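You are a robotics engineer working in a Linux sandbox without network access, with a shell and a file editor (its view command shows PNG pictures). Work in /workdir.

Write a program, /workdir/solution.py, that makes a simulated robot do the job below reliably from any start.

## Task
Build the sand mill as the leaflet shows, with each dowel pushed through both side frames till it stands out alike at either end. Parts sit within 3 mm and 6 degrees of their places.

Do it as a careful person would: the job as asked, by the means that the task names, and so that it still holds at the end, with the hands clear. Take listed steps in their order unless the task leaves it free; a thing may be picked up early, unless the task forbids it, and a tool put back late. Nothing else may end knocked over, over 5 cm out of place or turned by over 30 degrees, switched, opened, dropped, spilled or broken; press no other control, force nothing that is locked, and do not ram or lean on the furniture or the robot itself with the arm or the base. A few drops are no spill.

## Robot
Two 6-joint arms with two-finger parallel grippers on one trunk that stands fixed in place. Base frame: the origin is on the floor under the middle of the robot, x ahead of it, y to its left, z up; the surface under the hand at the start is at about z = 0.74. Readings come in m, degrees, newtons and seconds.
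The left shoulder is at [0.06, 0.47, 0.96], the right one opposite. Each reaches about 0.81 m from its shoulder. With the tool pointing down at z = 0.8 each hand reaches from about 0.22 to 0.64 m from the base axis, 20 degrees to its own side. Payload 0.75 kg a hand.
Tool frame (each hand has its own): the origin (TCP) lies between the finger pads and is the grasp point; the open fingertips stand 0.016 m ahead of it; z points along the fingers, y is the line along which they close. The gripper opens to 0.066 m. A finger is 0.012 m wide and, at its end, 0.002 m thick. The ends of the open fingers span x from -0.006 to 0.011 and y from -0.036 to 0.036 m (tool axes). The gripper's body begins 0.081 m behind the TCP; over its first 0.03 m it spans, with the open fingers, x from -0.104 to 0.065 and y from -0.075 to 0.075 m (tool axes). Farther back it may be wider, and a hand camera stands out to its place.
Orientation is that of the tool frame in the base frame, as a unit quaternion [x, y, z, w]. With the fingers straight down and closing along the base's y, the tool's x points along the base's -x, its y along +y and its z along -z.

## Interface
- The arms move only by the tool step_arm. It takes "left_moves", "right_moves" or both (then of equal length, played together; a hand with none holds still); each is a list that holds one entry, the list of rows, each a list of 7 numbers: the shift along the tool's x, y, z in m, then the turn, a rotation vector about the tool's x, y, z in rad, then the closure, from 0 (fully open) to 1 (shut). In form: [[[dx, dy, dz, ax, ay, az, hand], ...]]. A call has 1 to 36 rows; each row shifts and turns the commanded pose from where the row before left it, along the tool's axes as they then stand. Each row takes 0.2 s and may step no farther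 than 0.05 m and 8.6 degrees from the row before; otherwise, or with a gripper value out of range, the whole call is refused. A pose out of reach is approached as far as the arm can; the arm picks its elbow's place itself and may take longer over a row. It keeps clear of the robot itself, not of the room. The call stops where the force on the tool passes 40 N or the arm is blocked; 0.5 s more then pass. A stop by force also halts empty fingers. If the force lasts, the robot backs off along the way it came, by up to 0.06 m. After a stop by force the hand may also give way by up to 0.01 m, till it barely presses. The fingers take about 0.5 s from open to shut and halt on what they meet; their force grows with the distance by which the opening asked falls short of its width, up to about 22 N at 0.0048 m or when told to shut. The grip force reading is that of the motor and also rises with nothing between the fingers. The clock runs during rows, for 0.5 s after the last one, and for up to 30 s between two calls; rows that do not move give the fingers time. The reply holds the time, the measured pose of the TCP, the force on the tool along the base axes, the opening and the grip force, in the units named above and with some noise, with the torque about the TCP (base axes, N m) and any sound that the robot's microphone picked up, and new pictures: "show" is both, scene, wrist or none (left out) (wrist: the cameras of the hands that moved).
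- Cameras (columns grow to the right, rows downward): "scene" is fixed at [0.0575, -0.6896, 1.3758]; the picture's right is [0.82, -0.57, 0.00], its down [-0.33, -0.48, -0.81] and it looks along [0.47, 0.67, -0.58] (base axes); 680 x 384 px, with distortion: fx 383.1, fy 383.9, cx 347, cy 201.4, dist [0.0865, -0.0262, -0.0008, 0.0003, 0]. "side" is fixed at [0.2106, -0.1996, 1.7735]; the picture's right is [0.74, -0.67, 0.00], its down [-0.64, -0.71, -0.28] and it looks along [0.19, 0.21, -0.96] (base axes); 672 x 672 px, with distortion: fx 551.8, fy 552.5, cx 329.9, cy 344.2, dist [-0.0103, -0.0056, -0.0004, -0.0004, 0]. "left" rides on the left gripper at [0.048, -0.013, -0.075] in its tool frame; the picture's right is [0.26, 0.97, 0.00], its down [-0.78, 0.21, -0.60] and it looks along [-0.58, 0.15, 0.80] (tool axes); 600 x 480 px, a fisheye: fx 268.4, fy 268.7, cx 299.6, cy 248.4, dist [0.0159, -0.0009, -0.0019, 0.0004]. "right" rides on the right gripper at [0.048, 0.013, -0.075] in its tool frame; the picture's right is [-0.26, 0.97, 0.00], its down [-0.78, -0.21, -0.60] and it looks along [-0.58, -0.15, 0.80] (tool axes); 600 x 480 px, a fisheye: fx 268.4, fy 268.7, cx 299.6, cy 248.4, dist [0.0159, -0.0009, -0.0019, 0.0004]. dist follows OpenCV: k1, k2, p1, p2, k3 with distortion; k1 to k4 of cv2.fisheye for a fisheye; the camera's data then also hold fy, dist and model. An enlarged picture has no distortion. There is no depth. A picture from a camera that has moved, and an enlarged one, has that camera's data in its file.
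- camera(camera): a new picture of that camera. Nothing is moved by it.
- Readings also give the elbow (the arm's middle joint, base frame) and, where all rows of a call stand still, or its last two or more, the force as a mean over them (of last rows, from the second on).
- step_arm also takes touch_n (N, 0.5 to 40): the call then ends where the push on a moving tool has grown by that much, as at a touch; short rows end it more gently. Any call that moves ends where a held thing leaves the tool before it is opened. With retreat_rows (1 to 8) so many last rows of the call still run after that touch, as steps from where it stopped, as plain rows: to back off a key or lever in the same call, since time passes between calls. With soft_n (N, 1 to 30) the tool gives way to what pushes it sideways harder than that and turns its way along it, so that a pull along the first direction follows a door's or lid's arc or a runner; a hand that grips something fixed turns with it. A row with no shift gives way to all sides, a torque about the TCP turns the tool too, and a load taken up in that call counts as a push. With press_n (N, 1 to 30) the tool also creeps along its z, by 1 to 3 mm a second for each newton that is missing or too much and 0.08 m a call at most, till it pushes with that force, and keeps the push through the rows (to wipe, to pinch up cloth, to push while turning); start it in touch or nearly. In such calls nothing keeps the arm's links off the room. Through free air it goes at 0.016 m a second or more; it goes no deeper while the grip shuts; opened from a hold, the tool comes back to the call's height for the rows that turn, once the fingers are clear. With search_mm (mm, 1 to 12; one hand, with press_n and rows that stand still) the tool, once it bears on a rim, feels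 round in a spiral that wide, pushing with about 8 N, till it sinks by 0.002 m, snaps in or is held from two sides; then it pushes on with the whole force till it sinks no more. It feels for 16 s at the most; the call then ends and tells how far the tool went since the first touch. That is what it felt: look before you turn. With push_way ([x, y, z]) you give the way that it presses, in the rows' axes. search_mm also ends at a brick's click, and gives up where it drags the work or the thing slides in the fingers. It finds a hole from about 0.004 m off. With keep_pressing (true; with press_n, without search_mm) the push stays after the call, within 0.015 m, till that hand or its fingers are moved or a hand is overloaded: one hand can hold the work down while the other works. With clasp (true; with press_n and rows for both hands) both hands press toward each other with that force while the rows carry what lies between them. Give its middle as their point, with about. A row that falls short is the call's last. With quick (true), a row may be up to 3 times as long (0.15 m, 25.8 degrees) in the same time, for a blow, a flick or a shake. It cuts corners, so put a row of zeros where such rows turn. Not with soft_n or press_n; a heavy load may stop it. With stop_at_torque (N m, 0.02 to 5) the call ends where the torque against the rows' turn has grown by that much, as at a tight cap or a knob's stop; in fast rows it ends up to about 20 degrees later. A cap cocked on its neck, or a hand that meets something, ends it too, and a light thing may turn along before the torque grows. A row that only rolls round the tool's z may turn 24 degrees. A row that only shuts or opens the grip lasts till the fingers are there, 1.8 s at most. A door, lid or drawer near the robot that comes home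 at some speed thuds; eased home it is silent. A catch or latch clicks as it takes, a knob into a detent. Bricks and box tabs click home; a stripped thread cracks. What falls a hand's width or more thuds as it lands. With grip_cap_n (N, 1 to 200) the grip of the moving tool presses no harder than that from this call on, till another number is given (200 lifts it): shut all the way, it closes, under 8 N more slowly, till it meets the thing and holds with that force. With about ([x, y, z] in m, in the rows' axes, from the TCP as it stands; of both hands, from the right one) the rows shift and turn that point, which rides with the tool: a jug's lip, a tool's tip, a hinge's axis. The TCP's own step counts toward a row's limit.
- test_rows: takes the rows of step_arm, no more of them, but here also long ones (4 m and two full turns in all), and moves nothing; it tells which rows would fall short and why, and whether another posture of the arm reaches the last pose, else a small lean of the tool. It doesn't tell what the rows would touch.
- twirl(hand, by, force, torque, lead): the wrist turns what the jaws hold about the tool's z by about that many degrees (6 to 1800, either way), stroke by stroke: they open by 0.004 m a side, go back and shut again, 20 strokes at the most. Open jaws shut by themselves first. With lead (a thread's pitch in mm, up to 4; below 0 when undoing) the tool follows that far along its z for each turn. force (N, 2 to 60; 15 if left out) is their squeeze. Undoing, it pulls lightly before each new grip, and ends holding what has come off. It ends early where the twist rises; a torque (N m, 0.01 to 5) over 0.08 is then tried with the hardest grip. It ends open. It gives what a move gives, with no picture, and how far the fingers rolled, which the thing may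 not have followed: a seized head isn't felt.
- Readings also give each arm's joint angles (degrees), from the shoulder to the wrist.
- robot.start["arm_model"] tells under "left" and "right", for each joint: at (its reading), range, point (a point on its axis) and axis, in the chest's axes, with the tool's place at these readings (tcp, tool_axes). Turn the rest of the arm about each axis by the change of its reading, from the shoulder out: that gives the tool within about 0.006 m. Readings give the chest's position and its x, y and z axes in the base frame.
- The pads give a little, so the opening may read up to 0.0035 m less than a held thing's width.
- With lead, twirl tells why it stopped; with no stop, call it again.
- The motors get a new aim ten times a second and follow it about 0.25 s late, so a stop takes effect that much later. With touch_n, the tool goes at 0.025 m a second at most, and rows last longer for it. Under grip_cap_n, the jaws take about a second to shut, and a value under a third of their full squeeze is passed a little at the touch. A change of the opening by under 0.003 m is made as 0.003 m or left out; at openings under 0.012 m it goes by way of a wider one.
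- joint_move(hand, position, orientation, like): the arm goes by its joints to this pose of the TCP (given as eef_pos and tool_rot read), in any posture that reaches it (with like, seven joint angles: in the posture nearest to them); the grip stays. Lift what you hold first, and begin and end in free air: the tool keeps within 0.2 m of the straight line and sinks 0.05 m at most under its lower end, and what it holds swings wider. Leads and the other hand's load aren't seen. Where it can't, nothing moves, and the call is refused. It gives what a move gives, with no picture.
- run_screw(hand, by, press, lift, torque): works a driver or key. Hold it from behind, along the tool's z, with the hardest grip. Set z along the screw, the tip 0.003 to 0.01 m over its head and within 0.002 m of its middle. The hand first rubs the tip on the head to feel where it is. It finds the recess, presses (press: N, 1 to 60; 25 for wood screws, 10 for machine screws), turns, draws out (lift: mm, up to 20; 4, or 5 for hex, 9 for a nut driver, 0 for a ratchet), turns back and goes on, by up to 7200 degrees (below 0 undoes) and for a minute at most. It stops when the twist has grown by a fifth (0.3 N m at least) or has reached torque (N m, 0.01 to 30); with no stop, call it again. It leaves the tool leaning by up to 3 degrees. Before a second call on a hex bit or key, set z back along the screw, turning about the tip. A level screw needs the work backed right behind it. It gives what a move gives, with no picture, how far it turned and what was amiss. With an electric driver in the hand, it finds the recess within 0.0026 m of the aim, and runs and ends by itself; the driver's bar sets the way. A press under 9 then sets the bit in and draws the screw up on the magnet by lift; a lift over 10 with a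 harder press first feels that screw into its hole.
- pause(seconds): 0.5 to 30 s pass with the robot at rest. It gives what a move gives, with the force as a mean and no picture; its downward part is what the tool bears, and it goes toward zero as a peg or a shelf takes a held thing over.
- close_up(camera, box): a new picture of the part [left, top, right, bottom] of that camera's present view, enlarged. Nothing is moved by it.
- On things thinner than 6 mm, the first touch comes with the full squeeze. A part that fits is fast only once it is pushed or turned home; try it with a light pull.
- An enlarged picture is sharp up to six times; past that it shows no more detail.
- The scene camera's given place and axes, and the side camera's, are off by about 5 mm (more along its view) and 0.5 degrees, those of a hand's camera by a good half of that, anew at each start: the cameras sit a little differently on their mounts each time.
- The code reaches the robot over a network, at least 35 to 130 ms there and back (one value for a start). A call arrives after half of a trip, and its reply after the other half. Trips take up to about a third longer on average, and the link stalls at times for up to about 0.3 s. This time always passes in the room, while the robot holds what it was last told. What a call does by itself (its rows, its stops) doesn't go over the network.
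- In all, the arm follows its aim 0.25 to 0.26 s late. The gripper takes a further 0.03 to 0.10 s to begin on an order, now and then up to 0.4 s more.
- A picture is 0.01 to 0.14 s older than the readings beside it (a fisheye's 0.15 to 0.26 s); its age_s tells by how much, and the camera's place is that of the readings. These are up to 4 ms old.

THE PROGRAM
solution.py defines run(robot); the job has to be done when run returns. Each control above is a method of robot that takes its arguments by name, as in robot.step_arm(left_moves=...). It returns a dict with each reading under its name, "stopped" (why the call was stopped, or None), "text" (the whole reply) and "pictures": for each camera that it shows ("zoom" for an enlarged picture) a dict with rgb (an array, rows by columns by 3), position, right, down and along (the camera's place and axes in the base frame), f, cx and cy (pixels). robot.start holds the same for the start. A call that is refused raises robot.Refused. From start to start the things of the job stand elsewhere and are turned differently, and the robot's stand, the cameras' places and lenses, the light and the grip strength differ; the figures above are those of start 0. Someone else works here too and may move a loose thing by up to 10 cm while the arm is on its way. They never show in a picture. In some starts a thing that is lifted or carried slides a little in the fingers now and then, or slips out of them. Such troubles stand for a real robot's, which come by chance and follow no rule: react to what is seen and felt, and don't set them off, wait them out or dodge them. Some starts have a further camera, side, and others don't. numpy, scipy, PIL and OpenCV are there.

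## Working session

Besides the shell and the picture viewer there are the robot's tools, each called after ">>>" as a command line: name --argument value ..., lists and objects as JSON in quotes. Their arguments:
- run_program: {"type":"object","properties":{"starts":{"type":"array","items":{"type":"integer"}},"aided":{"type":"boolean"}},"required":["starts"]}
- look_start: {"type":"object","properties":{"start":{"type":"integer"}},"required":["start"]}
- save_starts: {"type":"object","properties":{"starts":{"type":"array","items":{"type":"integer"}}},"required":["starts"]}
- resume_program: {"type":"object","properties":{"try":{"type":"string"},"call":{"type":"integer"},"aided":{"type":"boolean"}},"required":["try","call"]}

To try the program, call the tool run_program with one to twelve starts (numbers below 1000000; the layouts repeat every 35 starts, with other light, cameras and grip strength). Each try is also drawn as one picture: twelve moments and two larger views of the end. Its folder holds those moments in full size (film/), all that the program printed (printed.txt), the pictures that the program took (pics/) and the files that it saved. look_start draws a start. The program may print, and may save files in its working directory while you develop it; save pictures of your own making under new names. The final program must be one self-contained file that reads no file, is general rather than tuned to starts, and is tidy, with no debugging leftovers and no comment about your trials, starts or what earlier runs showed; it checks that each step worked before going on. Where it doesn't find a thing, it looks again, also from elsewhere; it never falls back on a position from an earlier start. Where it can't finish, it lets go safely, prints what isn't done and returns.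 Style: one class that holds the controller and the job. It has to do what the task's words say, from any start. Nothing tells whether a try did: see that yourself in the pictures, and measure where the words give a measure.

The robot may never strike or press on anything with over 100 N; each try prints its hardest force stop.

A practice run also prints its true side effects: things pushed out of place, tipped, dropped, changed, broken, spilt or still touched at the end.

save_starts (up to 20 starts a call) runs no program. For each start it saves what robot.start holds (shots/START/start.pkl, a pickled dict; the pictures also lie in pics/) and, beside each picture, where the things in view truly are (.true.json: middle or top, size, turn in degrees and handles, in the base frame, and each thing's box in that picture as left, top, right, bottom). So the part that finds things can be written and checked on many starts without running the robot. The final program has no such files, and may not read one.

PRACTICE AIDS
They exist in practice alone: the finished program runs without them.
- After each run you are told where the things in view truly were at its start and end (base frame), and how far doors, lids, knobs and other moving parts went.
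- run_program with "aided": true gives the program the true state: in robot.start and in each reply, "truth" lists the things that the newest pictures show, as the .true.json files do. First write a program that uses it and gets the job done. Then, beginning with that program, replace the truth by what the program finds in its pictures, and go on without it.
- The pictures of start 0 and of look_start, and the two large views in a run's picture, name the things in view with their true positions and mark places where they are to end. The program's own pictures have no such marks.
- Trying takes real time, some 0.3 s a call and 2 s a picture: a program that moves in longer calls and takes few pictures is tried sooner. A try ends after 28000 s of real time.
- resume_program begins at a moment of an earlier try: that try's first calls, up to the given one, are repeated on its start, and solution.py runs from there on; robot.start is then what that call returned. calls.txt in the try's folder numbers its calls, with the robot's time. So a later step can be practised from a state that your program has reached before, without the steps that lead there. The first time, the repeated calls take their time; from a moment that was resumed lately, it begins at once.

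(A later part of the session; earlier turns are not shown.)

```bash
cd /workdir && cat dev/harness.py dev/x_all.py; cat dev/dry.py; cat src/d_arm.py
```

```text
import pickle, os, sys, time, json, traceback
sys.path[:0]=['/workdir','/workdir/dev']
exec(open('/workdir/dev/truth.py').read())
np.set_printoptions(precision=2,suppress=True,linewidth=200)
def mmdeg(T): return np.round(log(T)/np.r_[[MM]*3,[DEG]*3],1)
class Spy:
    def __init__(s,r): s.r=r;s.start=r.start;s.Refused=r.Refused;s.n=0;s.pic=0;s.t=0;s.truth=[]
    known=[];over=False
    def dog(s,truth):
        for x in truth:
            same=[y for y in s.known if y['name']==x['name']];d=[np.abs(np.subtract(x['centre'],y['centre'])).max() for y in same]
            if x['name'] in('leaflet',) or x['centre'][2]>0.95 or (d and min(d)<0.0025): continue
            if WATCH and d and min(d)<0.02: s.known.remove(same[int(np.argmin(d))]);say('  MOVED',x['name'],same[int(np.argmin(d))]['centre'],'->',x['centre'],x.get('tilt'))
            s.known.append(x)
    def __getattr__(s,k):
        f=getattr(s.r,k)
        def g(**a):
            if s.t>LIMIT and not s.over: s.over=True;raise Failure('dev time limit')
            s.n+=1;out=f(**a);s.t=out.get('t',s.t)
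            if out.get('pictures'): s.pic+=1;s.truth=out.get('truth',[])
            if k=='step_arm' and WATCH: s.dog(s.r.camera(camera='scene').get('truth') or [])
            else: s.dog(out.get('truth') or [])
            if k in('step_arm','joint_move'):
                extra=[l for l in out['text'].split('\n') if not l.startswith(('t:','left_','right_','chest','truth','left joints','right joints')) and l.strip()]
                if extra or out['stopped']: say('  TEXT',out['stopped'],' | '.join(extra)[:300])
            return out
        return g
LIMIT=4500
WATCH=os.path.exists('/workdir/tmp/watch')
LOG=open('log.txt','w');SPY=None;MATCHES=[]
def say(*a):
    print(f'[{SPY.n} {SPY.t:.0f}s]',*a,file=LOG,flush=True)
def wrap(name,after=None):
    f=getattr(SandMill,name)
    def g(self,*a,**k):
        say(name,*[x for x in a if isinstance(x,(str,int,np.integer,list))and len(str(x))<60]);t=time.process_time()
        out=f(self,*a,**k)
        if after: after(self,out,*a,**k)
        return out
    setattr(SandMill,name,g)
def state(self,out,hand,*a,**k):
    say('   ->',hand,'tcp',self.place(hand)[:3,3]/MM,'open %.1f'%self.opening[hand],'F',self.reply[hand+'_ft_force'],'grip',self.reply[hand+'_finger_force'])
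for _n in('go','watch','pick','check_hold','let_go','hand_over','fetch','line_up','push_home','nudge','brace','settle','examine','move','seat','axle','pin','put_aside','survey','find','review','recover','withdraw','clear_site','place_base','finish','resume','pull_out','take_up','check_seat','lay_down','empty_hands','step_aside'): wrap(_n)
for _n in('grip','press','limit_grip'): wrap(_n,state)
_trim=SandMill.trim
def trim(self,hand,T,*a,**k):
    d=mmdeg(inv(T)@self.place(hand));_trim(self,hand,T,*a,**k);say('  trim',hand,d,'->',mmdeg(inv(T)@self.place(hand)))
SandMill.trim=trim
_match=SandMill.match
def match(self,picture,name):
    cam=picture['hand']+' camera';guess=inv(self.place(cam))@self.place(name);doubt=self.doubt(name,cam)+MODEL_ERROR
    screens=self.screens(picture['hand'],self.place(cam),but=[name])
    jolt=self.jolt(name);out=_match(self,picture,name);f=self.last_fit
    MATCHES.append(dict(pic=picture['number'],name=name,kind=self.kind[name],guess=guess,doubt=doubt,jolt=jolt,out=out,pose=f and f['pose'],
        screens=[(next(k for k,v in FORMS.items() if v['solids'] is s),T,m) for s,T,m in screens]))
    say(f"  m{len(MATCHES)-1} p{picture['number']} {picture['hand'][0]}{'' if picture.get('model')=='fisheye' else 'z'} {name}: {out}",*([f"{'WIDE' if f.get('jolted') else ''} sh {f['share']:.2f}/{f['weakest']:.2f} n {f['count']} sur {f.get('surprise',0):.0f}",mmdeg(inv(guess)@f['pose'])] if f else []))
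    return out
SandMill.match=match
PICS={}
_develop=SandMill.develop
def develop(self,hand,picture):
    out=_develop(self,hand,picture);out['number']=SPY.pic
    PICS[SPY.pic]={k:v for k,v in picture.items() if k!='rgb'}|{'table':self.table_tone[hand],'hand':hand,'eye':self.place(hand+' camera')}
    return out
SandMill.develop=develop
FORMS=dict(SHAPES,f1=FINGERS[1],f2=FINGERS[-1],pl=PALMS['left'],pr=PALMS['right'],link=LINK)
SERVO=[]
_send=SandMill.send
def send(self,aims,**k):
    before=dict(self.q);_send(self,aims,**k)
    for h,p in aims.items(): SERVO.append(dict(n=SPY.n,hand=h,q0=before[h],q1=self.q[h],aims=backward(p),load=self.held(h),by=[f.name for f in traceback.extract_stack() if f.name in('trim','line','go','press','set_opening','send','play')][0]))
SandMill.send=send
def save(m,tag):
    pickle.dump(({k:v for k,v in m.__dict__.items() if k not in('robot','last_fit','fitted','lens','reply')}|{'fitted':list(m.fitted)},SPY.n,tag),open(f'state_{tag}.pkl','wb'));say('SAVED',tag)
def start_number(): return int(os.getcwd().split('start')[-1].split('_')[0])
def begin(robot):
    global SPY
    SPY=Spy(robot);SPY.dog(robot.start.get('truth') or [])
    if robot.start['t']>0:
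        d,SPY.n,tag=pickle.load(open(open('/workdir/tmp/resume.txt').read().strip(),'rb'))
        m=SandMill.__new__(SandMill);m.__dict__.update(d);m.robot=SPY;m.take(robot.start)
        return m,tag
    return SandMill(SPY),None
def steps(m,tag,todo):
    names=[n for n,_ in todo]
    try:
        for n,f in todo[names.index(tag)+1 if tag else 0:]:
            f();save(m,n)
    except Exception as e:
        print('FAILED',repr(e));say(traceback.format_exc())
    pickle.dump(MATCHES,open('matches.pkl','wb'));pickle.dump(SERVO,open('servo.pkl','wb'))
def truth_init(m):
    import tools_layout
    d=os.getcwd();os.chdir('/workdir');P=true_parts(tools_layout.things(int(d.split('start')[-1].split('_')[0])%35));os.chdir(d);n={}
    for kind,T in P:
        n[kind]=n.get(kind,0)+1
        m.add(kind+(f' {n[kind]}' if kind in('frame','dowel','red') else ''),None,T,spread((1,1,.3),(.3,.3,1)),kind)

def status(m):
    B=inv(m.place('base'));out=[]
    for n,k in m.kind.items():
        if m.carried_by(m.parent[n],'base'):
            T=B@m.place(n);out.append(f"{n} {np.round(T[:3,3]/MM,1)}"+(f" lean {-np.degrees(T[1,2]):.1f}" if k=='frame' else ''))
    say('STATUS',*out)
    if 'truth' not in m.robot.start: return
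    t=m.robot.camera(camera='scene').get('truth') or [];b=[x for x in t if x['name']=='mill base']
    if b:
        Bt=inv(pose(b[0]['centre'])@about(2,b[0]['yaw'])@shift(z=9))
        say('TRUTH',*[f"{x['name'][-5:]} {np.round(apply(Bt,x['centre'])/MM)}"+(f" t{x['tilt']}" if 'frame' in x['name'] else '') for x in t if x is not b[0] and 'tray' not in x['name'] and np.abs(apply(Bt,x['centre'])[:2]).max()<.08])
exec(open('/workdir/dev/harness.py').read())
def dump():
    for n,v in(('matches',MATCHES),('pics',PICS),('servo',SERVO)): pickle.dump(v,open(n+'.pkl','wb'))
def checkpoint(name):
    f=getattr(SandMill,name)
    def g(self,*a,**k):
        try: return f(self,*a,**k)
        finally: save(self,f'{SPY.n}_{name}');dump()
    setattr(SandMill,name,g)
for _n in('survey','place_base','seat','axle','pin','recover'): checkpoint(_n)
def run(robot):
    m,tag=begin(robot)
    try:
        done=m.build();m.finish()
        print('DONE' if done else 'NOT DONE',list(m.fitted),'t',SPY.t,'calls',SPY.n,'cpu',time.process_time())
    except Exception as e:
        print('FAILED',repr(e));say(traceback.format_exc())
    dump()
"""dry.py LAYOUT.. : the whole job with perfect arms and eyes; env DROP=p drops loads at random"""
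import os,sys,traceback,collections
LINES=[]
def say(*a): LINES.append(' '.join(map(str,a)))
exec(open('/workdir/dev/lib.py').read())
np.set_printoptions(precision=1,suppress=True)
def status(m): pass
DROP=float(os.environ.get('DROP',0))
class Robot(FakeRobot):
    class Refused(Exception): pass
    def pause(s,seconds): return None
class Dry(SandMill):
    def init(m,s):
        m.N=collections.Counter();m.rng=np.random.default_rng(s);m.notes=[];m.width={};n={};m.truth={}
        P=true_parts(layout_things(s%35));kinds=[k for k,_ in P]
        if 'rack' not in kinds:
            F=[T for k,T in P if k=='frame'];P.append(('rack',pose(np.r_[(F[0]+F[1])[:2,3]/2,.74],F[0][:3,:3])))
        if 'prop' not in kinds: P.append(('prop',dict(P)['deck']@shift(z=-12)))
        for kind,T in P:
            n[kind]=n.get(kind,0)+1
            if kind=='red': kind=WHEELS[(n[kind]+s)%2]
            m.add(kind+(f' {n[kind]}' if kind in NAMES else ''),None,T,spread(.5,.5),kind)
        pts=np.vstack([apply(m.place(k),SHAPES[m.kind[k]]['points']) for k in m.kind])
        x0=min(.25,pts[:,0].min()-.015);y0=min(-.58,pts[:,1].min()-.03);y1=max(.58,pts[:,1].max()+.03)
        m.table=ConvexHull([(x,y) for x in(x0,.95) for y in(y0,y1)]).equations;m.unknown=0
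        m.add('leaflet',None,shift(pts[:,0].max()/MM+30,m.rng.uniform(-100,100),750),spread(1,1),'leaflet')
        m.reply={h+k:0 for h in HANDS for k in('_ft_force',)}
        for h in HANDS: m.put(h,PARKED[h])
    def put(m,h,q): m.q[h]=q;m.local[h+' arm']=forward(q)
    def take(m,reply):
        if not hasattr(m,'N'): SandMill.take(m,reply)
    def tick(m,t):
        m.N['t']+=t
        for h in HANDS:
            if m.held(h): m.N['laden']+=t
    def follow(m,hand,path,speed=1.,free=True,stay=False):
        path=np.vstack([m.q[hand],path]);t=pace(path,speed)[-1]*.2+1.4;m.tick(t);name=m.held(hand)
        if name:
            m.N['risk']+=m.load_risk(hand,path).mean()*t
            c=apply(m.tool(hand,path)@m.local[name],SHAPES[m.kind[name]]['points'].mean(0))
            if not within(m.table,c,0).all(): m.notes.append('off:'+name)
            if t>1.9 and m.rng.random()<DROP and m.N['drops']<5 and 'travel' in [f.name for f in traceback.extract_stack()]:
                k=m.rng.integers(len(path));m.put(hand,path[k]);m.drop(hand,name,c[k])
        m.put(hand,path[-1]);m.resting[hand]=path[-1]
    def drop(m,hand,name,c):
        kind=m.kind[name];ways=RESTING[kind][kind in('frame','deck','dowel'):];ways=ways[:1 if kind=='base' else None]
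        i=m.rng.integers(len(ways));m.N['drops']+=1;m.notes.append(f'DROP {name}/{i}')
        for k in range(500):
            T=pose(np.r_[c[:2]+m.rng.normal(0,.02+k*.001,2),TABLE_TOP])@about(2,m.rng.uniform(0,360))@ways[i][0];P=apply(T,SHAPES[kind]['points'])
            if box_gaps(P,boxes_of(m.things([name]))).min()>.004 and within(m.table,P,.01).all(): break
        m.truth[name]=T;say('dropped at',name,mmdeg(T),T[2,:3]);m.opening[hand]=0;raise Setback('the arm stopped: left')
    def find(m,name):
        m.tick(20);m.local[name]=m.truth.pop(name,m.local[name])
    def play(m,h,T): m.put(h,m.joints(h,T[-1]))
    def set_opening(m,hand,opening,rows=2):
        m.tick(.7+.2*rows)
        if opening is not None:
            m.closure[hand]=float(np.clip(1-opening/66,0,1));m.opening[hand]=max(min(opening,66),m.width.get(hand,0)-1 if sys._getframe(1).f_code.co_name=='grip' else 0)
    def grip(m,hand,name,hold,*a):
        m.width[hand]=HOLDS[m.kind[name]]['width'][hold];say('grip',hand,name,hold);m.N['grips']+=1
        if HOLDS[m.kind[name]]['cost'][hold]>=2: m.notes.append(f'{name}#{hold}')
        if m.parent[name] in HANDS: m.notes.append(f'>{name[:2]}{m.place(name)[2,3]/MM-740:.0f}')
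        SandMill.grip(m,hand,name,hold,*a)
    def put_aside(m,name,taker=None): m.notes.append('aside:'+name);SandMill.put_aside(m,name,taker)
    def move(m,name,*a):
        if name=='base': m.notes.append('BASE')
        SandMill.move(m,name,*a);m.local[name][2,3]+=.001
    def limit_grip(m,*a): pass
    def enter(m,h,g):
        SandMill.enter(m,h,g);m.notes.append(f'e{m.q[OTHER[h]][2]/DEG:.0f}/{m.q[h][2]/DEG:.0f}')
    def stand_firm(m,*a): pass
    def press(m,*a): pass
    def look(m,hand,*names,**k): m.tick(.3);return [True]*len(names)
    def vagueness(m,name): return 0
    def jostled(m,*a): pass
    def loosen(m,*a): pass
    def learn(m,*a): pass
    def let_go(m,hand,parent,*a,**k):
        name=m.held(hand);SandMill.let_go(m,hand,parent,*a,**k)
        if parent and m.kind[name] not in('dowel',*WHEELS):
            off=log(m.local[name]);m.local[name]=exp(off)
def one(s):
    LINES.clear();t=time.process_time();m=Dry(Robot(pickle.load(open(f'/workdir/shots/{s%35}/start.pkl','rb'))));m.init(s)
    g=globals();g['print']=lambda *a:m.notes.append('!!'+' '.join(map(str,a))[9:]+f'@{len(m.fitted)}')
    try: done=m.build();m.finish()
    except Exception as e: done=traceback.format_exc()[-500:]
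    del g['print'];open(f'/workdir/tmp/dry_{s}.txt','w').write('\n'.join(LINES))
    notes=[n.replace('the ','') for k,n in enumerate(m.notes) if not k or (n!=m.notes[k-1] and (n[0]!='!' or n not in m.notes[:k]))][:22]
    return f"{s} {'ok' if done is True else done} {m.holder and m.holder[0]} {mmdeg(m.place('base'))[[0,1,5]].round().astype(int)} t{m.N['t']:.0f} laden{m.N['laden']:.0f} risk{m.N['risk']:.0f} cpu{time.process_time()-t:.0f} "+' '.join(notes)
if __name__=='__main__':
    from multiprocessing import Pool
    S=[int(a) for a in sys.argv[1:]] or range(35)
    with Pool(2) as p:
        for r in p.imap(one,S): print(r,flush=True)


# ---------------------------------------------------------------- the arms

HANDS = ("left", "right")
OTHER = {"left": "right", "right": "left"}
SIDE = {"left": 1, "right": -1}
JOINT_SIGNS = {"left": np.array([-1, 1, 1, -1, 1, -1]), "right": np.ones(6)}
# The range that is used: inside the stops, and clear of a straight elbow and a straight wrist.
JOINT_LOW = np.array([-100, -99, 22, -170, 15, -170]) * DEG
JOINT_HIGH = np.array([100, 66, 170, 170, 121, 170]) * DEG
UPPER_ARM, FOREARM, HAND = np.array([0.05955, 0, 0.3]), 0.3, 0.1997
FULL_OPENING = 66
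PARKED = {hand: np.array([15 * SIDE[hand], -45, 115, 0, 75, 0]) * DEG for hand in HANDS}
COMPLIANCE = np.array([0.2, 0.165, 0.143, 0.5, 0.5, 0.5]) * DEG


def chain(q):
    """Each joint's axes, the elbow, the wrist and the tool's pose, all seen from the shoulder."""
    turns = [spin(2, q[..., 0])]
    for joint, axis in enumerate((1, 1, 2, 1, 2), 1):
        turns.append(turns[-1] @ spin(axis, q[..., joint]))
    elbow = turns[1] @ UPPER_ARM
    wrist = elbow + FOREARM * turns[2][..., 2]
    return turns, elbow, wrist, pose(wrist + HAND * turns[5][..., 2], turns[5])


def forward(q):
    return chain(q)[3]


def jacobian(q):
    """How the tool moves, in its own axes, with each joint."""
    turns, elbow, wrist, T = chain(q)
    axes = np.array([turn[:, axis] for turn, axis in zip(turns, (2, 1, 1, 2, 1, 2))])
    levers = T[:3, 3] - np.array([0 * elbow, 0 * elbow, elbow, wrist, wrist, wrist])
    return np.c_[np.cross(axes, levers) @ T[:3, :3], axes @ T[:3, :3]].T


def backward(T):
    """The posture for a pose of the tool; not a number where the arm is too short."""
    wrist = T[..., :3, 3] - HAND * T[..., :3, 2]
    upper, kink = norm(UPPER_ARM), np.arctan2(UPPER_ARM[0], UPPER_ARM[2])
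    cosine = (norm(wrist) ** 2 - upper ** 2 - FOREARM ** 2) / (2 * upper * FOREARM)
    bend = np.arccos(np.where(np.abs(cosine) < 1, cosine, np.nan))
    waist = np.arctan2(wrist[..., 1], wrist[..., 0])
    shoulder = (np.arctan2(norm(wrist[..., :2]), wrist[..., 2]) - kink
                - np.arctan2(FOREARM * np.sin(bend), upper + FOREARM * np.cos(bend)))
    M = spin(1, -shoulder - bend - kink) @ spin(2, -waist) @ T[..., :3, :3]
    return np.stack([waist, shoulder, bend + kink, np.arctan2(M[..., 1, 2], M[..., 0, 2]),
                     np.arccos(np.clip(M[..., 2, 2], -1, 1)), np.arctan2(M[..., 2, 1], -M[..., 2, 0])], -1)


def wrist_reach(q):
    """How far the wrist is ahead of the waist's axis; right over it, the waist's angle would be undefined."""
    return UPPER_ARM[0] * np.cos(q[..., 1]) + UPPER_ARM[2] * np.sin(q[..., 1]) + FOREARM * np.sin(q[..., 1] + q[..., 2])


def strain(q):
    """A cost that grows toward the ends of the joints' range; infinite beyond them."""
    room = np.minimum(q - JOINT_LOW, JOINT_HIGH - q) / (np.array([20, 12, 25, 25, 20, 25]) * DEG)
    room[..., 0] = np.minimum(room[..., 0], (wrist_reach(q) - 0.07) / 0.04)
    room = np.nan_to_num(room, nan=-1)
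    return np.where(room.min(-1) < 0, np.inf, (np.maximum(1 - room, 0) ** 2).sum(-1))


def aims_for(q, way):
    """The poses to ask for, so that the soft joints, which sag and stick, come to these postures going that way."""
    turns, elbow, wrist, T = chain(q)
    weights = ((elbow / 2, 7.8, 2), ((elbow + wrist) / 2, 6.9, 4), (0.55 * wrist + 0.45 * T[..., :3, 3], 7.8, 6))
    torque = np.zeros(q.shape)
    for joint, (axis, pivot) in enumerate(((1, 0), (1, elbow), (2, wrist), (1, wrist)), 1):
        for place, weight, joints in weights:
            if joint < joints:
                torque[..., joint] -= weight * np.cross(turns[joint][..., axis], place - pivot)[..., 2]
    friction = (np.abs(torque) * [0, 0.118, 0.11, 0, 0, 0] + [0.16, -0.02, 0, 0.1, 0.17, 0.12]) * DEG
    return forward(q - torque * COMPLIANCE + way * friction)


def finger_section(depth):
    """Across a finger, that many millimetres behind its tip: x from and to, y from and to."""
    half, middle = np.interp(depth, (0, 66, 74), (5.5, 27.5, 19)), np.interp(depth, (0, 66), (3.5, 0.5))
    return middle - half, middle + half, 0.1 * min(depth, 66), np.interp(depth, (0, 49, 66), (2, 23.6, 25.5))


def finger_balls():
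    balls = []
    for depth in (1.5, 5, 10, 16, 24, 34, 46, 60, 76):
        x0, x1, y0, y1 = finger_section(depth)
        radius = (y1 - y0) / 2
        count = 1 + int(np.ceil((x1 - x0 - 2 * radius) / (radius + 4)))
        balls += [(x, y0 + radius, 16 - depth, radius) for x in np.linspace(x0 + radius, x1 - radius, count)]
    return np.array(balls)


def finger_shape(sign):
    depths = (0, 20, 49, 66, 88)
    return shape([], [np.vstack([block(*finger_section(d), 16 - d, 16 - d) for d in ends]) * [1, sign, 1]
                      for ends in zip(depths, depths[1:])])


def palm_shape(sign):
    return shape([], [block(-20, 20, -75, 75, -100, -73), block(47, 66, -10 - 13 * sign, 10 - 13 * sign, -95, -75),
                      block(-104, -55, -21, 21, -133, -90), block(-55, 0, -15, 15, -135, -105),
                      block(-30, 30, -32, 32, -220, -100)])


FINGER_BALLS = finger_balls()
FINGERS = {sign: finger_shape(sign) for sign in (1, -1)}
PALMS = {hand: palm_shape(SIDE[hand]) for hand in HANDS}
LINK = shape([], [block(-30, 45, -35, 35, -20, 300)])
FURNITURE = shape([], [block(100, 1100, -900, 900, 700, 740), block(-200, 172, -620, 620, 770, 835),
                       block(-40, 140, 380, 560, 835, 1000), block(-40, 140, -560, -380, 835, 1000)])
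SITE = shape([], [block(-132, 132, -86, 86, -18, 170)])
UNKNOWN = shape([], [block(200, 1100, -900, 900, 500, 740)])


def hand_balls(hand, opening):
    """Balls (x, y, z, radius; tool axes, metres) that fill the gripper, opened that many millimetres."""
    finger = FINGER_BALLS + [0, opening / 2, 0, 0]
    palm = [(x, y, -87, 16) for x in (-7, 7) for y in np.linspace(-62, 62, 7)]
    palm += [(x, y, z, 14) for x in (-91, -68) for y in (-9, 9) for z in (-103, -120)]
    palm += [(56, -13 * SIDE[hand], -85, 16), (33, 0, -88, 9), (-40, 0, -122, 17)]
    palm += [(0, 0, z, 36) for z in (-128, -165, -200)]
    return np.vstack([finger, finger * [1, -1, 1, 1], palm]) * MM


def box_gaps(points, boxes):
    """The distance of each point from the nearest of the boxes (negative inside)."""
    poses, sizes = boxes
    flat = points.reshape(-1, 3).astype(np.float32)
    low, high = flat.min(0), flat.max(0)
    reach = (np.abs(poses[:, :3, :3]) @ sizes[:, :3, None])[..., 0] + 0.08
    near = ((poses[:, :3, 3] + reach > low) & (poses[:, :3, 3] - reach < high)).all(1)
    gaps = np.full(len(flat), 0.08, np.float32)
    for back, (a, b, c, radius) in zip(inv(poses[near]).astype(np.float32), sizes[near].astype(np.float32)):
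        x, y, z = np.abs(back[:3, :3] @ flat.T + back[:3, 3:])
        x, y, z = x - (a - radius), y - (b - radius), z - c
        side = np.hypot(np.maximum(x, 0), np.maximum(y, 0)) + np.minimum(np.maximum(x, y), 0) - radius
        np.minimum(gaps, np.hypot(np.maximum(side, 0), np.maximum(z, 0)) + np.minimum(np.maximum(side, z), 0), gaps)
    return gaps.reshape(points.shape[:-1])


def boxes_of(shapes):
    return np.concatenate([T @ form["boxes"] for form, T in shapes]), np.concatenate([form["sizes"] for form, _ in shapes])


def joined(*boxes):
    return tuple(map(np.concatenate, zip(*boxes)))


def hand_shapes(hand, tool, opening):
    return [*((FINGERS[s], tool @ shift(y=s * opening / 2)) for s in (1, -1)), (PALMS[hand], tool)]


def pace(path, speed=1.0):
    """The running length of a path of postures, in rows at that share of the full speed."""
    T = forward(path)
    steps = np.maximum(norm(np.diff(T[:, :3, 3], axis=0)) / 0.036, np.abs(np.diff(path, axis=0)).max(1) / (8 * DEG))
    steps = np.maximum(steps, norm(log(inv(T[:-1]) @ T[1:])[:, 3:]) / (7 * DEG))
    return np.r_[0, np.cumsum(steps)] / speed


def resample(path, lengths, at):
    return np.stack([np.interp(at, lengths, joint) for joint in path.T], -1)


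def between(a, b, count):
    return a + np.linspace(0, 1, count)[:, None] * (b - a)


def straight(A, B, count):
    """Poses along the straight line from A to B."""
    share = np.linspace(0, 1, count)[:, None]
    turn = Rotation.from_rotvec(share * log(inv(A) @ B)[3:]).as_matrix()
    return pose(A[:3, 3] + share * (B - A)[:3, 3], A[:3, :3] @ turn)


def pointing(azimuth, tilt, roll):
    """The tool leaning from straight down toward an azimuth; at roll 0 its camera is on the upper side."""
    return about(2, azimuth) @ about(1, -np.asarray(tilt)) @ about(0, 180) @ about(2, roll)


def backing(tool, line):
    """The vector along that line which leads back from the tool."""
    return line * -np.sign(tool[..., :3, 2] @ line)[..., None]
```

```bash
cd /workdir && cat src/f_sight.py
```

```text
    # ------------------------------------------------------------ looking

    def arm_shapes(self, hand):
        """The fingers, the palm and the links of an arm, each with its pose."""
        stand = self.place(hand + " stand")
        turns, elbow = chain(self.q[hand] + self.offsets[hand])[:2]
        return hand_shapes(hand, self.place(hand), self.opening[hand]) + [
            (LINK, stand @ pose(elbow, turns[2])), (LINK, stand @ pose(turn=turns[1]))]

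    def screens(self, hand, camera, but=()):
        """All that may hide something from a hand's camera at that pose."""
        back, own = inv(camera), self.local[hand + " camera"]
        bodies = [(FINGERS[s]["solids"], inv(own) @ shift(y=s * self.opening[hand] / 2), 2 * MM) for s in (1, -1)]
        bodies += [(form["solids"], back @ T, 2 * MM) for form, T in self.arm_shapes(OTHER[hand])]
        return bodies + [(SHAPES[kind]["solids"], back @ self.place(name), 0.3 * MM)
                         for name, kind in self.kind.items() if name not in but]

    def develop(self, hand, picture):
        tone = tones(picture["rgb"])
        if hand not in self.table_tone:
            self.table_tone[hand] = table_tone(picture, tone, self.place(hand + " camera"))
        exposure = np.float32([0, 0, 0 if picture.get("model") == "fisheye" else 0.2])
        return dict(picture, hand=hand, tone=tone - self.table_tone[hand] + exposure)

    def slip(self, name, mm, degrees):
        """The spread of a held part's motion between the pads, in its own axes."""
        change = adjoint(inv(self.local[name]) @ shift(3.5, 0, 11))
        return change @ spread(mm * np.array([1, 0.2, 1]), degrees * np.array([0.5, 1, 0.5])) @ change.T

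    def jolt(self, name):
        """The spread of a part's pose after a slip or a knock."""
        if self.parent[name] in HANDS:
            return self.slip(name, 7, 10)
        if name in self.frames and name in self.fitted:
            return 9 * np.outer(LEANING, LEANING)
        if self.parent[name] is not None:
            return spread(2, 2)
        roll = np.r_[np.cross(Y, self.place(name)[2, :3]) * 0.028, Y] * 15 * DEG * (self.kind[name] in WHEELS)
        return self.upright(self.place(name), (6, 6, 0.3), (0.2, 0.2, 5)) + np.outer(roll, roll)

    def match(self, picture, name):
        """Measures a part in a picture just taken. True if it is there, False if not, None if out of sight."""
        camera, form = picture["hand"] + " camera", SHAPES[self.kind[name]]
        guess, doubt = inv(self.place(camera)) @ self.place(name), self.doubt(name, camera) + MODEL_ERROR
        screens = self.screens(picture["hand"], self.place(camera), but=[name])
        found = self.last_fit = refit(picture, form, guess, doubt, self.jolt(name), screens)
        if found is None:
            return None
        if found["share"] < (0.3 if np.trace(doubt[:3, :3]) < (8 * MM) ** 2 else 0.55) or found["surprise"] > 25:
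            return False
        if found["jolted"]:
            self.loosen(name, self.jolt(name))
        self.absorb(name, camera, found)
        return True

    def absorb(self, name, camera, found):
        """Takes a fit into the filter, blurred by what the models may be off; a large step is taken in two."""
        sight, change = np.r_[inv(found["pose"])[:3, 3] - found["middle"], 0, 0, 0], adjoint(pose(found["middle"]))
        error = change @ (spread(0.1, 0.1) + 0.003 ** 2 * np.outer(sight, sight)) @ change.T
        blur = np.linalg.inv(np.eye(6) + found["matrix"] @ error)
        for weight in (0.03, 1):
            step = log(inv(self.place(name)) @ self.place(camera) @ found["pose"])
            if weight == 1 or norm(step[3:]) > 1.5 * DEG:
                self.learn(self.rates(name, camera), weight * blur @ found["matrix"],
                           weight * blur @ (found["vector"] + found["matrix"] @ step))

    def look(self, hand, *names, close=False, at=None):
        """Measures parts with a hand's camera, and tells for each what match does.
        Then it looks closer at each of them, or at all around one point."""
        for arm in HANDS:
            self.loosen(arm, spread(0.1, 0.03))
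        whole = self.develop(hand, self.robot.camera(camera=hand)["pictures"][hand])
        seen = [self.match(whole, name) for name in names]
        found = [name for name, there in zip(names, seen) if there]
        for name in found if close else ():
            self.look_closer(hand, apply(self.place(name), SHAPES[self.kind[name]]["points"]), [name])
        if at is not None and found:
            self.look_closer(hand, at + 0.03 * np.vstack([np.eye(3), -np.eye(3)]), found)
        return seen

    def look_closer(self, hand, points, names):
        """Measures parts in an enlarged picture of these points, unless they are large enough as they are."""
        lens, points = self.lens[hand], apply(inv(self.place(hand + " camera")), points)
        pixels = project(lens, points[in_view(lens, points)])
        if len(pixels) < 4 or np.ptp(pixels, axis=0).max() > 260:
            return
        half = max(np.ptp(pixels, axis=0).max() / 2 + 12, 60)
        middle = np.clip((pixels.min(0) + pixels.max(0)) / 2, half, np.array(lens["rgb"].shape[1::-1]) - half - 1)
        box = [int(v) for v in (*(middle - half), *(middle + half))]
        picture = self.develop(hand, self.robot.close_up(camera=hand, box=box)["pictures"]["zoom"])
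        for name in names:
            self.match(picture, name)

    def insight(self, hand, tool, name):
        """How much a picture from that pose of the tool would tell about a part."""
        camera = tool @ self.local[hand + " camera"]
        seen = marks(self.lens[hand], SHAPES[self.kind[name]], inv(camera) @ self.place(name),
                     self.screens(hand, camera, but=[name]), 200)
        if seen is None:
            return 0.0
        matrix = seen["rate"].T @ seen["rate"] / max(1, len(seen["rate"]) / 40)
        return 0.5 * np.linalg.slogdet(np.eye(6) + spread(1, 1) @ np.linalg.solve(np.eye(6) + matrix @ MODEL_ERROR, matrix))[1]

    def viewpoints(self, hand, focus, names, keep_clear=()):
        """Postures from which a hand's camera shows these parts well, the best first; with no parts, new ones from afar."""
        ranges = ((-180, 10, -180, 180), (180, 85, 180, 280)) if names else ((-180, 0, -180, 280), (180, 50, 180, 400))
        azimuth, tilt, roll, distance = self.dice.uniform(*ranges, (1500, 4)).T
        eye = self.local[hand + " camera"][:3, 3] / MM
        tools = pose(focus) @ pointing(azimuth, tilt, roll) @ shift(0.15 * distance - eye[0], -eye[1], -distance - eye[2])
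        if names:
            tools[0] = self.place(hand)
        q = self.joints(hand, tools)
        cost = strain(q) + 0.3 * np.abs(np.abs(q - self.q[hand]).max(1) - (0 if names else 1.2))
        some = np.argsort(cost)[:min(300, np.isfinite(cost).sum())]
        if len(some):
            some = some[self.gaps(hand, q[some], self.obstacles(hand, more=keep_clear)) > CLEARANCE][:40]
        gain = [sum(self.insight(hand, tools[k], name) for name in names) for k in some]
        return q[some[np.argsort(cost[some] - gain)]]
```

```bash
cd /workdir && cat dev/log.sh; for s in 64 68; do echo == $s; grep -n -E "SETBACK|TEXT" runs/042_start$s/log.txt | head -12 | cut -c1-330; done; for s in 61 62 63 64 65 66 67 68; do echo $s $(grep -E "ENTERED" runs/042_start$s/log.txt | sed -E 's/.*ENTERED ([0-9]+\.[0-9]).* ([0-9]+\.[0-9]).*/\1\/\2/' | tr '\n' ' '); done
```

```text
#!/bin/bash
# log.sh RUN[:START] from_call to_call [grep]
d=$(python3 -c "import sys;sys.path.insert(0,'/workdir/dev');from mont import rundir;print(rundir('$1'))")
grep -v "joints allow" $d/log.txt | awk -v a=${2:-0} -v b=${3:-99999} '{if(substr($1,1,1)=="["){n=substr($1,2)+0}; if(n>=a&&n<=b)print}' | sed -E 's/^\[([0-9]+) [0-9]+s\]/\1/; s/  */ /g; s/\[ /[/g; s/-?0\.([] ])/0\1/g; s/: True//; s/ sur / s/; s/ n / n/; s/ sh / /' | grep -E "${4:-.}" | grep -vE "^[0-9]+ go " | sed 's/np.float64//g; s/\(\.[0-9][0-9]\)[0-9]*/\1/g' | grep -vE '^ ' | cut -c1-${W:-150}
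== 64
431:[126 210s] SETBACK ("the tray didn't go in",) ['assemble', 'g', 'g', 'seat']
488:[170 289s] SETBACK ("the base isn't where it was", 'base') ['assemble', 'g', 'g', 'seat']
841:[405 679s] SETBACK ('it found no way there; nothing moved',) ['assemble', 'g', 'g', 'axle', 'g', 'take_up', 'g', 'go', 'travel', 'follow', 'follow', 'send', 'send', 'anchor', 'g', 'call', '_answer']
850:[407 680s] SETBACK ('it found no way there; nothing moved',) ['g', 'g', 'recover', 'g', 'withdraw', 'line', 'follow', 'send', 'send', 'anchor', 'g', 'call', '_answer']
859:[409 682s] SETBACK ('it found no way there; nothing moved',) ['g', 'g', 'recover', 'g', 'withdraw', 'line', 'follow', 'send', 'send', 'anchor', 'g', 'call', '_answer']
868:[411 684s] SETBACK ('it found no way there; nothing moved',) ['g', 'g', 'recover', 'g', 'withdraw', 'line', 'follow', 'send', 'send', 'anchor', 'g', 'call', '_answer']
877:[413 685s] SETBACK ('it found no way there; nothing moved',) ['g', 'g', 'recover', 'g', 'withdraw', 'line', 'follow', 'send', 'send', 'anchor', 'g', 'call', '_answer']
886:[415 687s] SETBACK ('it found no way there; nothing moved',) ['g', 'g', 'recover', 'g', 'withdraw', 'line', 'follow', 'send', 'send', 'anchor', 'g', 'call', '_answer']
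895:[417 689s] SETBACK ('it found no way there; nothing moved',) ['g', 'g', 'recover', 'g', 'withdraw', 'line', 'follow', 'send', 'send', 'anchor', 'g', 'call', '_answer']
904:[419 690s] SETBACK ('it found no way there; nothing moved',) ['g', 'g', 'recover', 'g', 'withdraw', 'line', 'follow', 'send', 'send', 'anchor', 'g', 'call', '_answer']
== 68
342:[65 147s] SETBACK ("the base isn't where it was", 'base') ['assemble', 'g', 'g', 'seat']
1311:[638 992s] SETBACK ('it found no way there; nothing moved',) ['assemble', 'g', 'g', 'axle', 'g', 'take_up', 'g', 'go', 'travel', 'follow', 'follow', 'send', 'send', 'anchor', 'g', 'call', '_answer']
1319:[640 994s] SETBACK ('it found no way there; nothing moved',) ['g', 'g', 'recover', 'g', 'withdraw', 'line', 'follow', 'send', 'send', 'anchor', 'g', 'call', '_answer']
1327:[642 996s] SETBACK ('it found no way there; nothing moved',) ['g', 'g', 'recover', 'g', 'withdraw', 'line', 'follow', 'send', 'send', 'anchor', 'g', 'call', '_answer']
1335:[644 997s] SETBACK ('it found no way there; nothing moved',) ['g', 'g', 'recover', 'g', 'withdraw', 'line', 'follow', 'send', 'send', 'anchor', 'g', 'call', '_answer']
1343:[646 999s] SETBACK ('it found no way there; nothing moved',) ['g', 'g', 'recover', 'g', 'withdraw', 'line', 'follow', 'send', 'send', 'anchor', 'g', 'call', '_answer']
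1351:[648 1001s] SETBACK ('it found no way there; nothing moved',) ['g', 'g', 'recover', 'g', 'withdraw', 'line', 'follow', 'send', 'send', 'anchor', 'g', 'call', '_answer']
1359:[650 1003s] SETBACK ('it found no way there; nothing moved',) ['g', 'g', 'recover', 'g', 'withdraw', 'line', 'follow', 'send', 'send', 'anchor', 'g', 'call', '_answer']
1367:[652 1005s] SETBACK ('it found no way there; nothing moved',) ['g', 'g', 'recover', 'g', 'withdraw', 'line', 'follow', 'send', 'send', 'anchor', 'g', 'call', '_answer']
61 1.7/70.4
62 0.3/71.6
63 0.3/71.8 3.3/74.9 0.5/69.9 0.9/73.1 1.3/70.9
64
65 0.5/71.8 4.4/73.1 0.4/71.2 0.4/71.6 0.9/70.9
66 2.5/75.0 0.7/71.2 0.0/72.1
67 0.3/71.9
68 0.5/71.5
```

```bash
cd /workdir && cat src/h_site.py; grep -n "SHORT\|PUSHING" src/*.py | cut -c1-150
```

```text
    # ------------------------------------------------------------ the building site

    def at_hand(self, wheel, hand):
        """Whether that hand can pick the wheel up by its discs, as it has to be held in the mill."""
        value = {hand: np.where(np.arange(len(HOLDS[wheel]["cost"])) == 0, 0, np.inf)}
        return self.best_grasp(wheel, value, [hand])[0] < 5

    def push_plan(self, site, hole, hands, boxes):
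        """The best way to push a dowel into that hole with the base at that pose, while the other hand braces:
        the cost, the pushing hand, the way that it pushes, and the room that both hands need."""
        braces, openings, extra = BRACES["pin" in hole]
        best = (np.inf, None, None, [])
        for hand, turn in product(hands, about(2, [0, 180])):
            way = (site @ turn)[:3, 1]
            tools = site @ shift(HOLES[hole][0], 0, HOLES[hole][1]) @ turn @ about(1, range(0, 360, 15)) @ PUSHING
            costs = self.efforts(hand, tools, 10, self.scatter(hand, tools) / 2, boxes, 0.1 * way)
            cost, tool = np.sort(costs)[:2].mean(), tools[costs.argmin()]
            if cost < best[0]:
                room = [shape for back in (0, 0.035, 0.07, 0.1) for shape in hand_shapes(hand, pose(-back * way) @ tool, 24)]
                tools = site @ turn @ shift(y=5) @ braces
                costs = self.efforts(OTHER[hand], tools, openings - SLACK, extra, joined(boxes, boxes_of(room)), 0 * Z)
                room += hand_shapes(OTHER[hand], tools[costs.argmin()], openings[costs.argmin()])
                best = min(best, (cost + np.sort(costs)[:2].mean() / 2, hand, way, room), key=lambda plan: plan[0])
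        return best

    def site_cost(self, site, holder, boxes, limit):
        """How hard the dowels are to put in with the base at that pose, and the room that the hands need for it."""
        total, room = 0, []
        for hole, (x, z) in HOLES.items():
            cost, _, _, shapes = self.push_plan(site, hole, [OTHER[holder]] if "axle" in hole else HANDS, boxes)
            if "axle" in hole:
                tools = site @ shift(x, 0, z) @ symmetries("red") @ HOLDS["red"]["tool"][0]
                cost += np.sort(self.efforts(holder, tools, 38, self.scatter(holder, tools), boxes, 0.1 * Z))[:2].mean()
            total, room = total + cost, room + shapes
            if total > limit:
                break
        return total, room

    def choose_site(self):
        """The pose for the base at which both hands can work well, with the least to be moved out of the way."""
        x, y, turn = np.meshgrid(np.arange(280, 481, 15), np.arange(-180, 181, 15), np.arange(0, 360, 15))
        sites = np.concatenate([self.place("base") @ about(2, [0, 180]),
                                shift(x.ravel(), y.ravel(), TABLE_TOP / MM + 18) @ about(2, turn.ravel())])
        fixed = self.things(["base", *self.standing()])
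        rim = apply(sites, np.array([(x, y, -12) for x in range(-100, 101, 25) for y in (-55, 0, 55)]) * MM)
        gap = box_gaps(rim, boxes_of(fixed)).min(1)
        extra = 3 + 3 * np.maximum(1 - gap / 0.06, 0) ** 2
        extra[:2] -= 3
        extra[2:][((gap < 0.015) | ~within(self.table, rim, 0.005).all(1))[2:]] = np.inf
        for name in self.standing():
            extra += 1.5 * (box_gaps(rim, boxes_of([(SHAPES[name], self.place(name))])).min(1) < 0.04)
        sites, extra = sites[np.isfinite(extra)], extra[np.isfinite(extra)]

        def ease(hand, hole, tools, care):
            tools = (sites @ shift(HOLES[hole][0], 0, HOLES[hole][1]))[:, None] @ tools
            return (strain(self.joints(hand, tools)) + 0.6 * (1 + tools[..., 2, 2]) + care * self.scatter(hand, tools)).min(1)

        ends = (about(2, [[0], [180]]) @ about(1, range(-45, 46, 15)) @ PUSHING).reshape(-1, 4, 4)
        tops = (about(2, [[0], [180]]) @ about(1, range(-30, 31, 15)) @ HOLDS["red"]["tool"][0]).reshape(-1, 4, 4)
        extra = np.array([extra + sum(2 * (not self.at_hand(wheel, holder)) for wheel in WHEELS) for holder in HANDS])
        bounds = extra + [sum(ease(holder, hole, tops, 1) + ease(OTHER[holder], hole, ends, 0.5)
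                              for hole in ("low axle", "high axle")) for holder in HANDS]
        best, tried = (np.inf, None, None, None), 0
        for h, k in zip(*np.unravel_index(np.argsort(bounds, None), bounds.shape)):
            if bounds[h, k] + 0.7 > best[0] or (tried > 300 and best[0] < bounds[h, k] + 8):
                break
            mill = [(SHAPES["base"], sites[k]), *((SHAPES["frame"], sites[k] @ shift(y=y)) for y in (-25, 25))]
            poses, sizes = boxes_of([(SHAPES[self.kind[name]], self.place(name)) for name in self.kind
                                     if name not in ("base", *self.standing(), *NAMES["frame"])] + [(FURNITURE, np.eye(4))])
            boxes = joined((poses, sizes + 8 * MM * (sizes > 0)), boxes_of(mill))
            cost, room = self.site_cost(sites[k], HANDS[h], boxes, best[0] - extra[h, k])
            tried += 1
            if cost + extra[h, k] < best[0]:
                best = (cost + extra[h, k], sites[k], HANDS[h], room)
        say('SITE',round(best[0],1),best[1] is not None and mmdeg(best[1])[[0,1,5]],best[2],'tried',tried,'of',np.isfinite(bounds).sum())
        if best[1] is None:
            raise Setback("there is no room to build the mill")
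        _, self.site, self.holder, room = best
        self.reserved = [*room, (SITE, self.site)]
        self.orient_base(self.site)

    def clear_site(self):
        """Moves the parts aside that stand where the mill or the hands will be."""
        for name in self.standing():
            if box_gaps(apply(self.place(name), SHAPES[name]["points"]), boxes_of(self.reserved)).min() < 0.01:
                self.put_aside(name, self.holder if name in WHEELS else None)

    def place_base(self):
        for _ in range(4):
            if self.parent["base"] is None:
                self.choose_site()
                self.clear_site()
                if np.allclose(self.site, self.place("base"), atol=0.01):
                    return
                self.review()
                self.clear_site()
            x, y, turn = np.array(np.meshgrid((0, -8, 8), (0, -8, 8), (0, -5, 5))).reshape(3, -1)
            self.move("base", self.site @ shift(x, y) @ about(2, turn), 0.3 * (np.abs(x) + np.abs(y) + np.abs(turn)))
        raise Setback("the base doesn't come to a good place")
src/d_holds.py:73:SHORT = 10
src/d_holds.py:74:PUSHING = shift(y=-SHORT) @ HOLDS["dowel"]["tool"][0]
src/h_site.py:16:            tools = site @ shift(HOLES[hole][0], 0, HOLES[hole][1]) @ turn @ about(1, range(0, 360, 15)) @ PUSHING
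src/h_site.py:59:        ends = (about(2, [[0], [180]]) @ about(1, range(-45, 46, 15)) @ PUSHING).reshape(-1, 4, 4)
src/i_job.py:15:        turns, short = symmetries(self.kind[name], 5), shift(y=-SHORT * (name in self.dowels))
src/i_job.py:278:        value = self.worth(name, target @ shift(y=[-SHORT, SHORT] if name in self.dowels else [0]), away, hands)
src/i_job.py:380:        way, tools = (target() @ turns[0])[:3, 1], target() @ turns @ PUSHING
src/i_job.py:395:            self.catch(OTHER[hand], wheel, target(), self.sweep(hand, way, left - SHORT))
```

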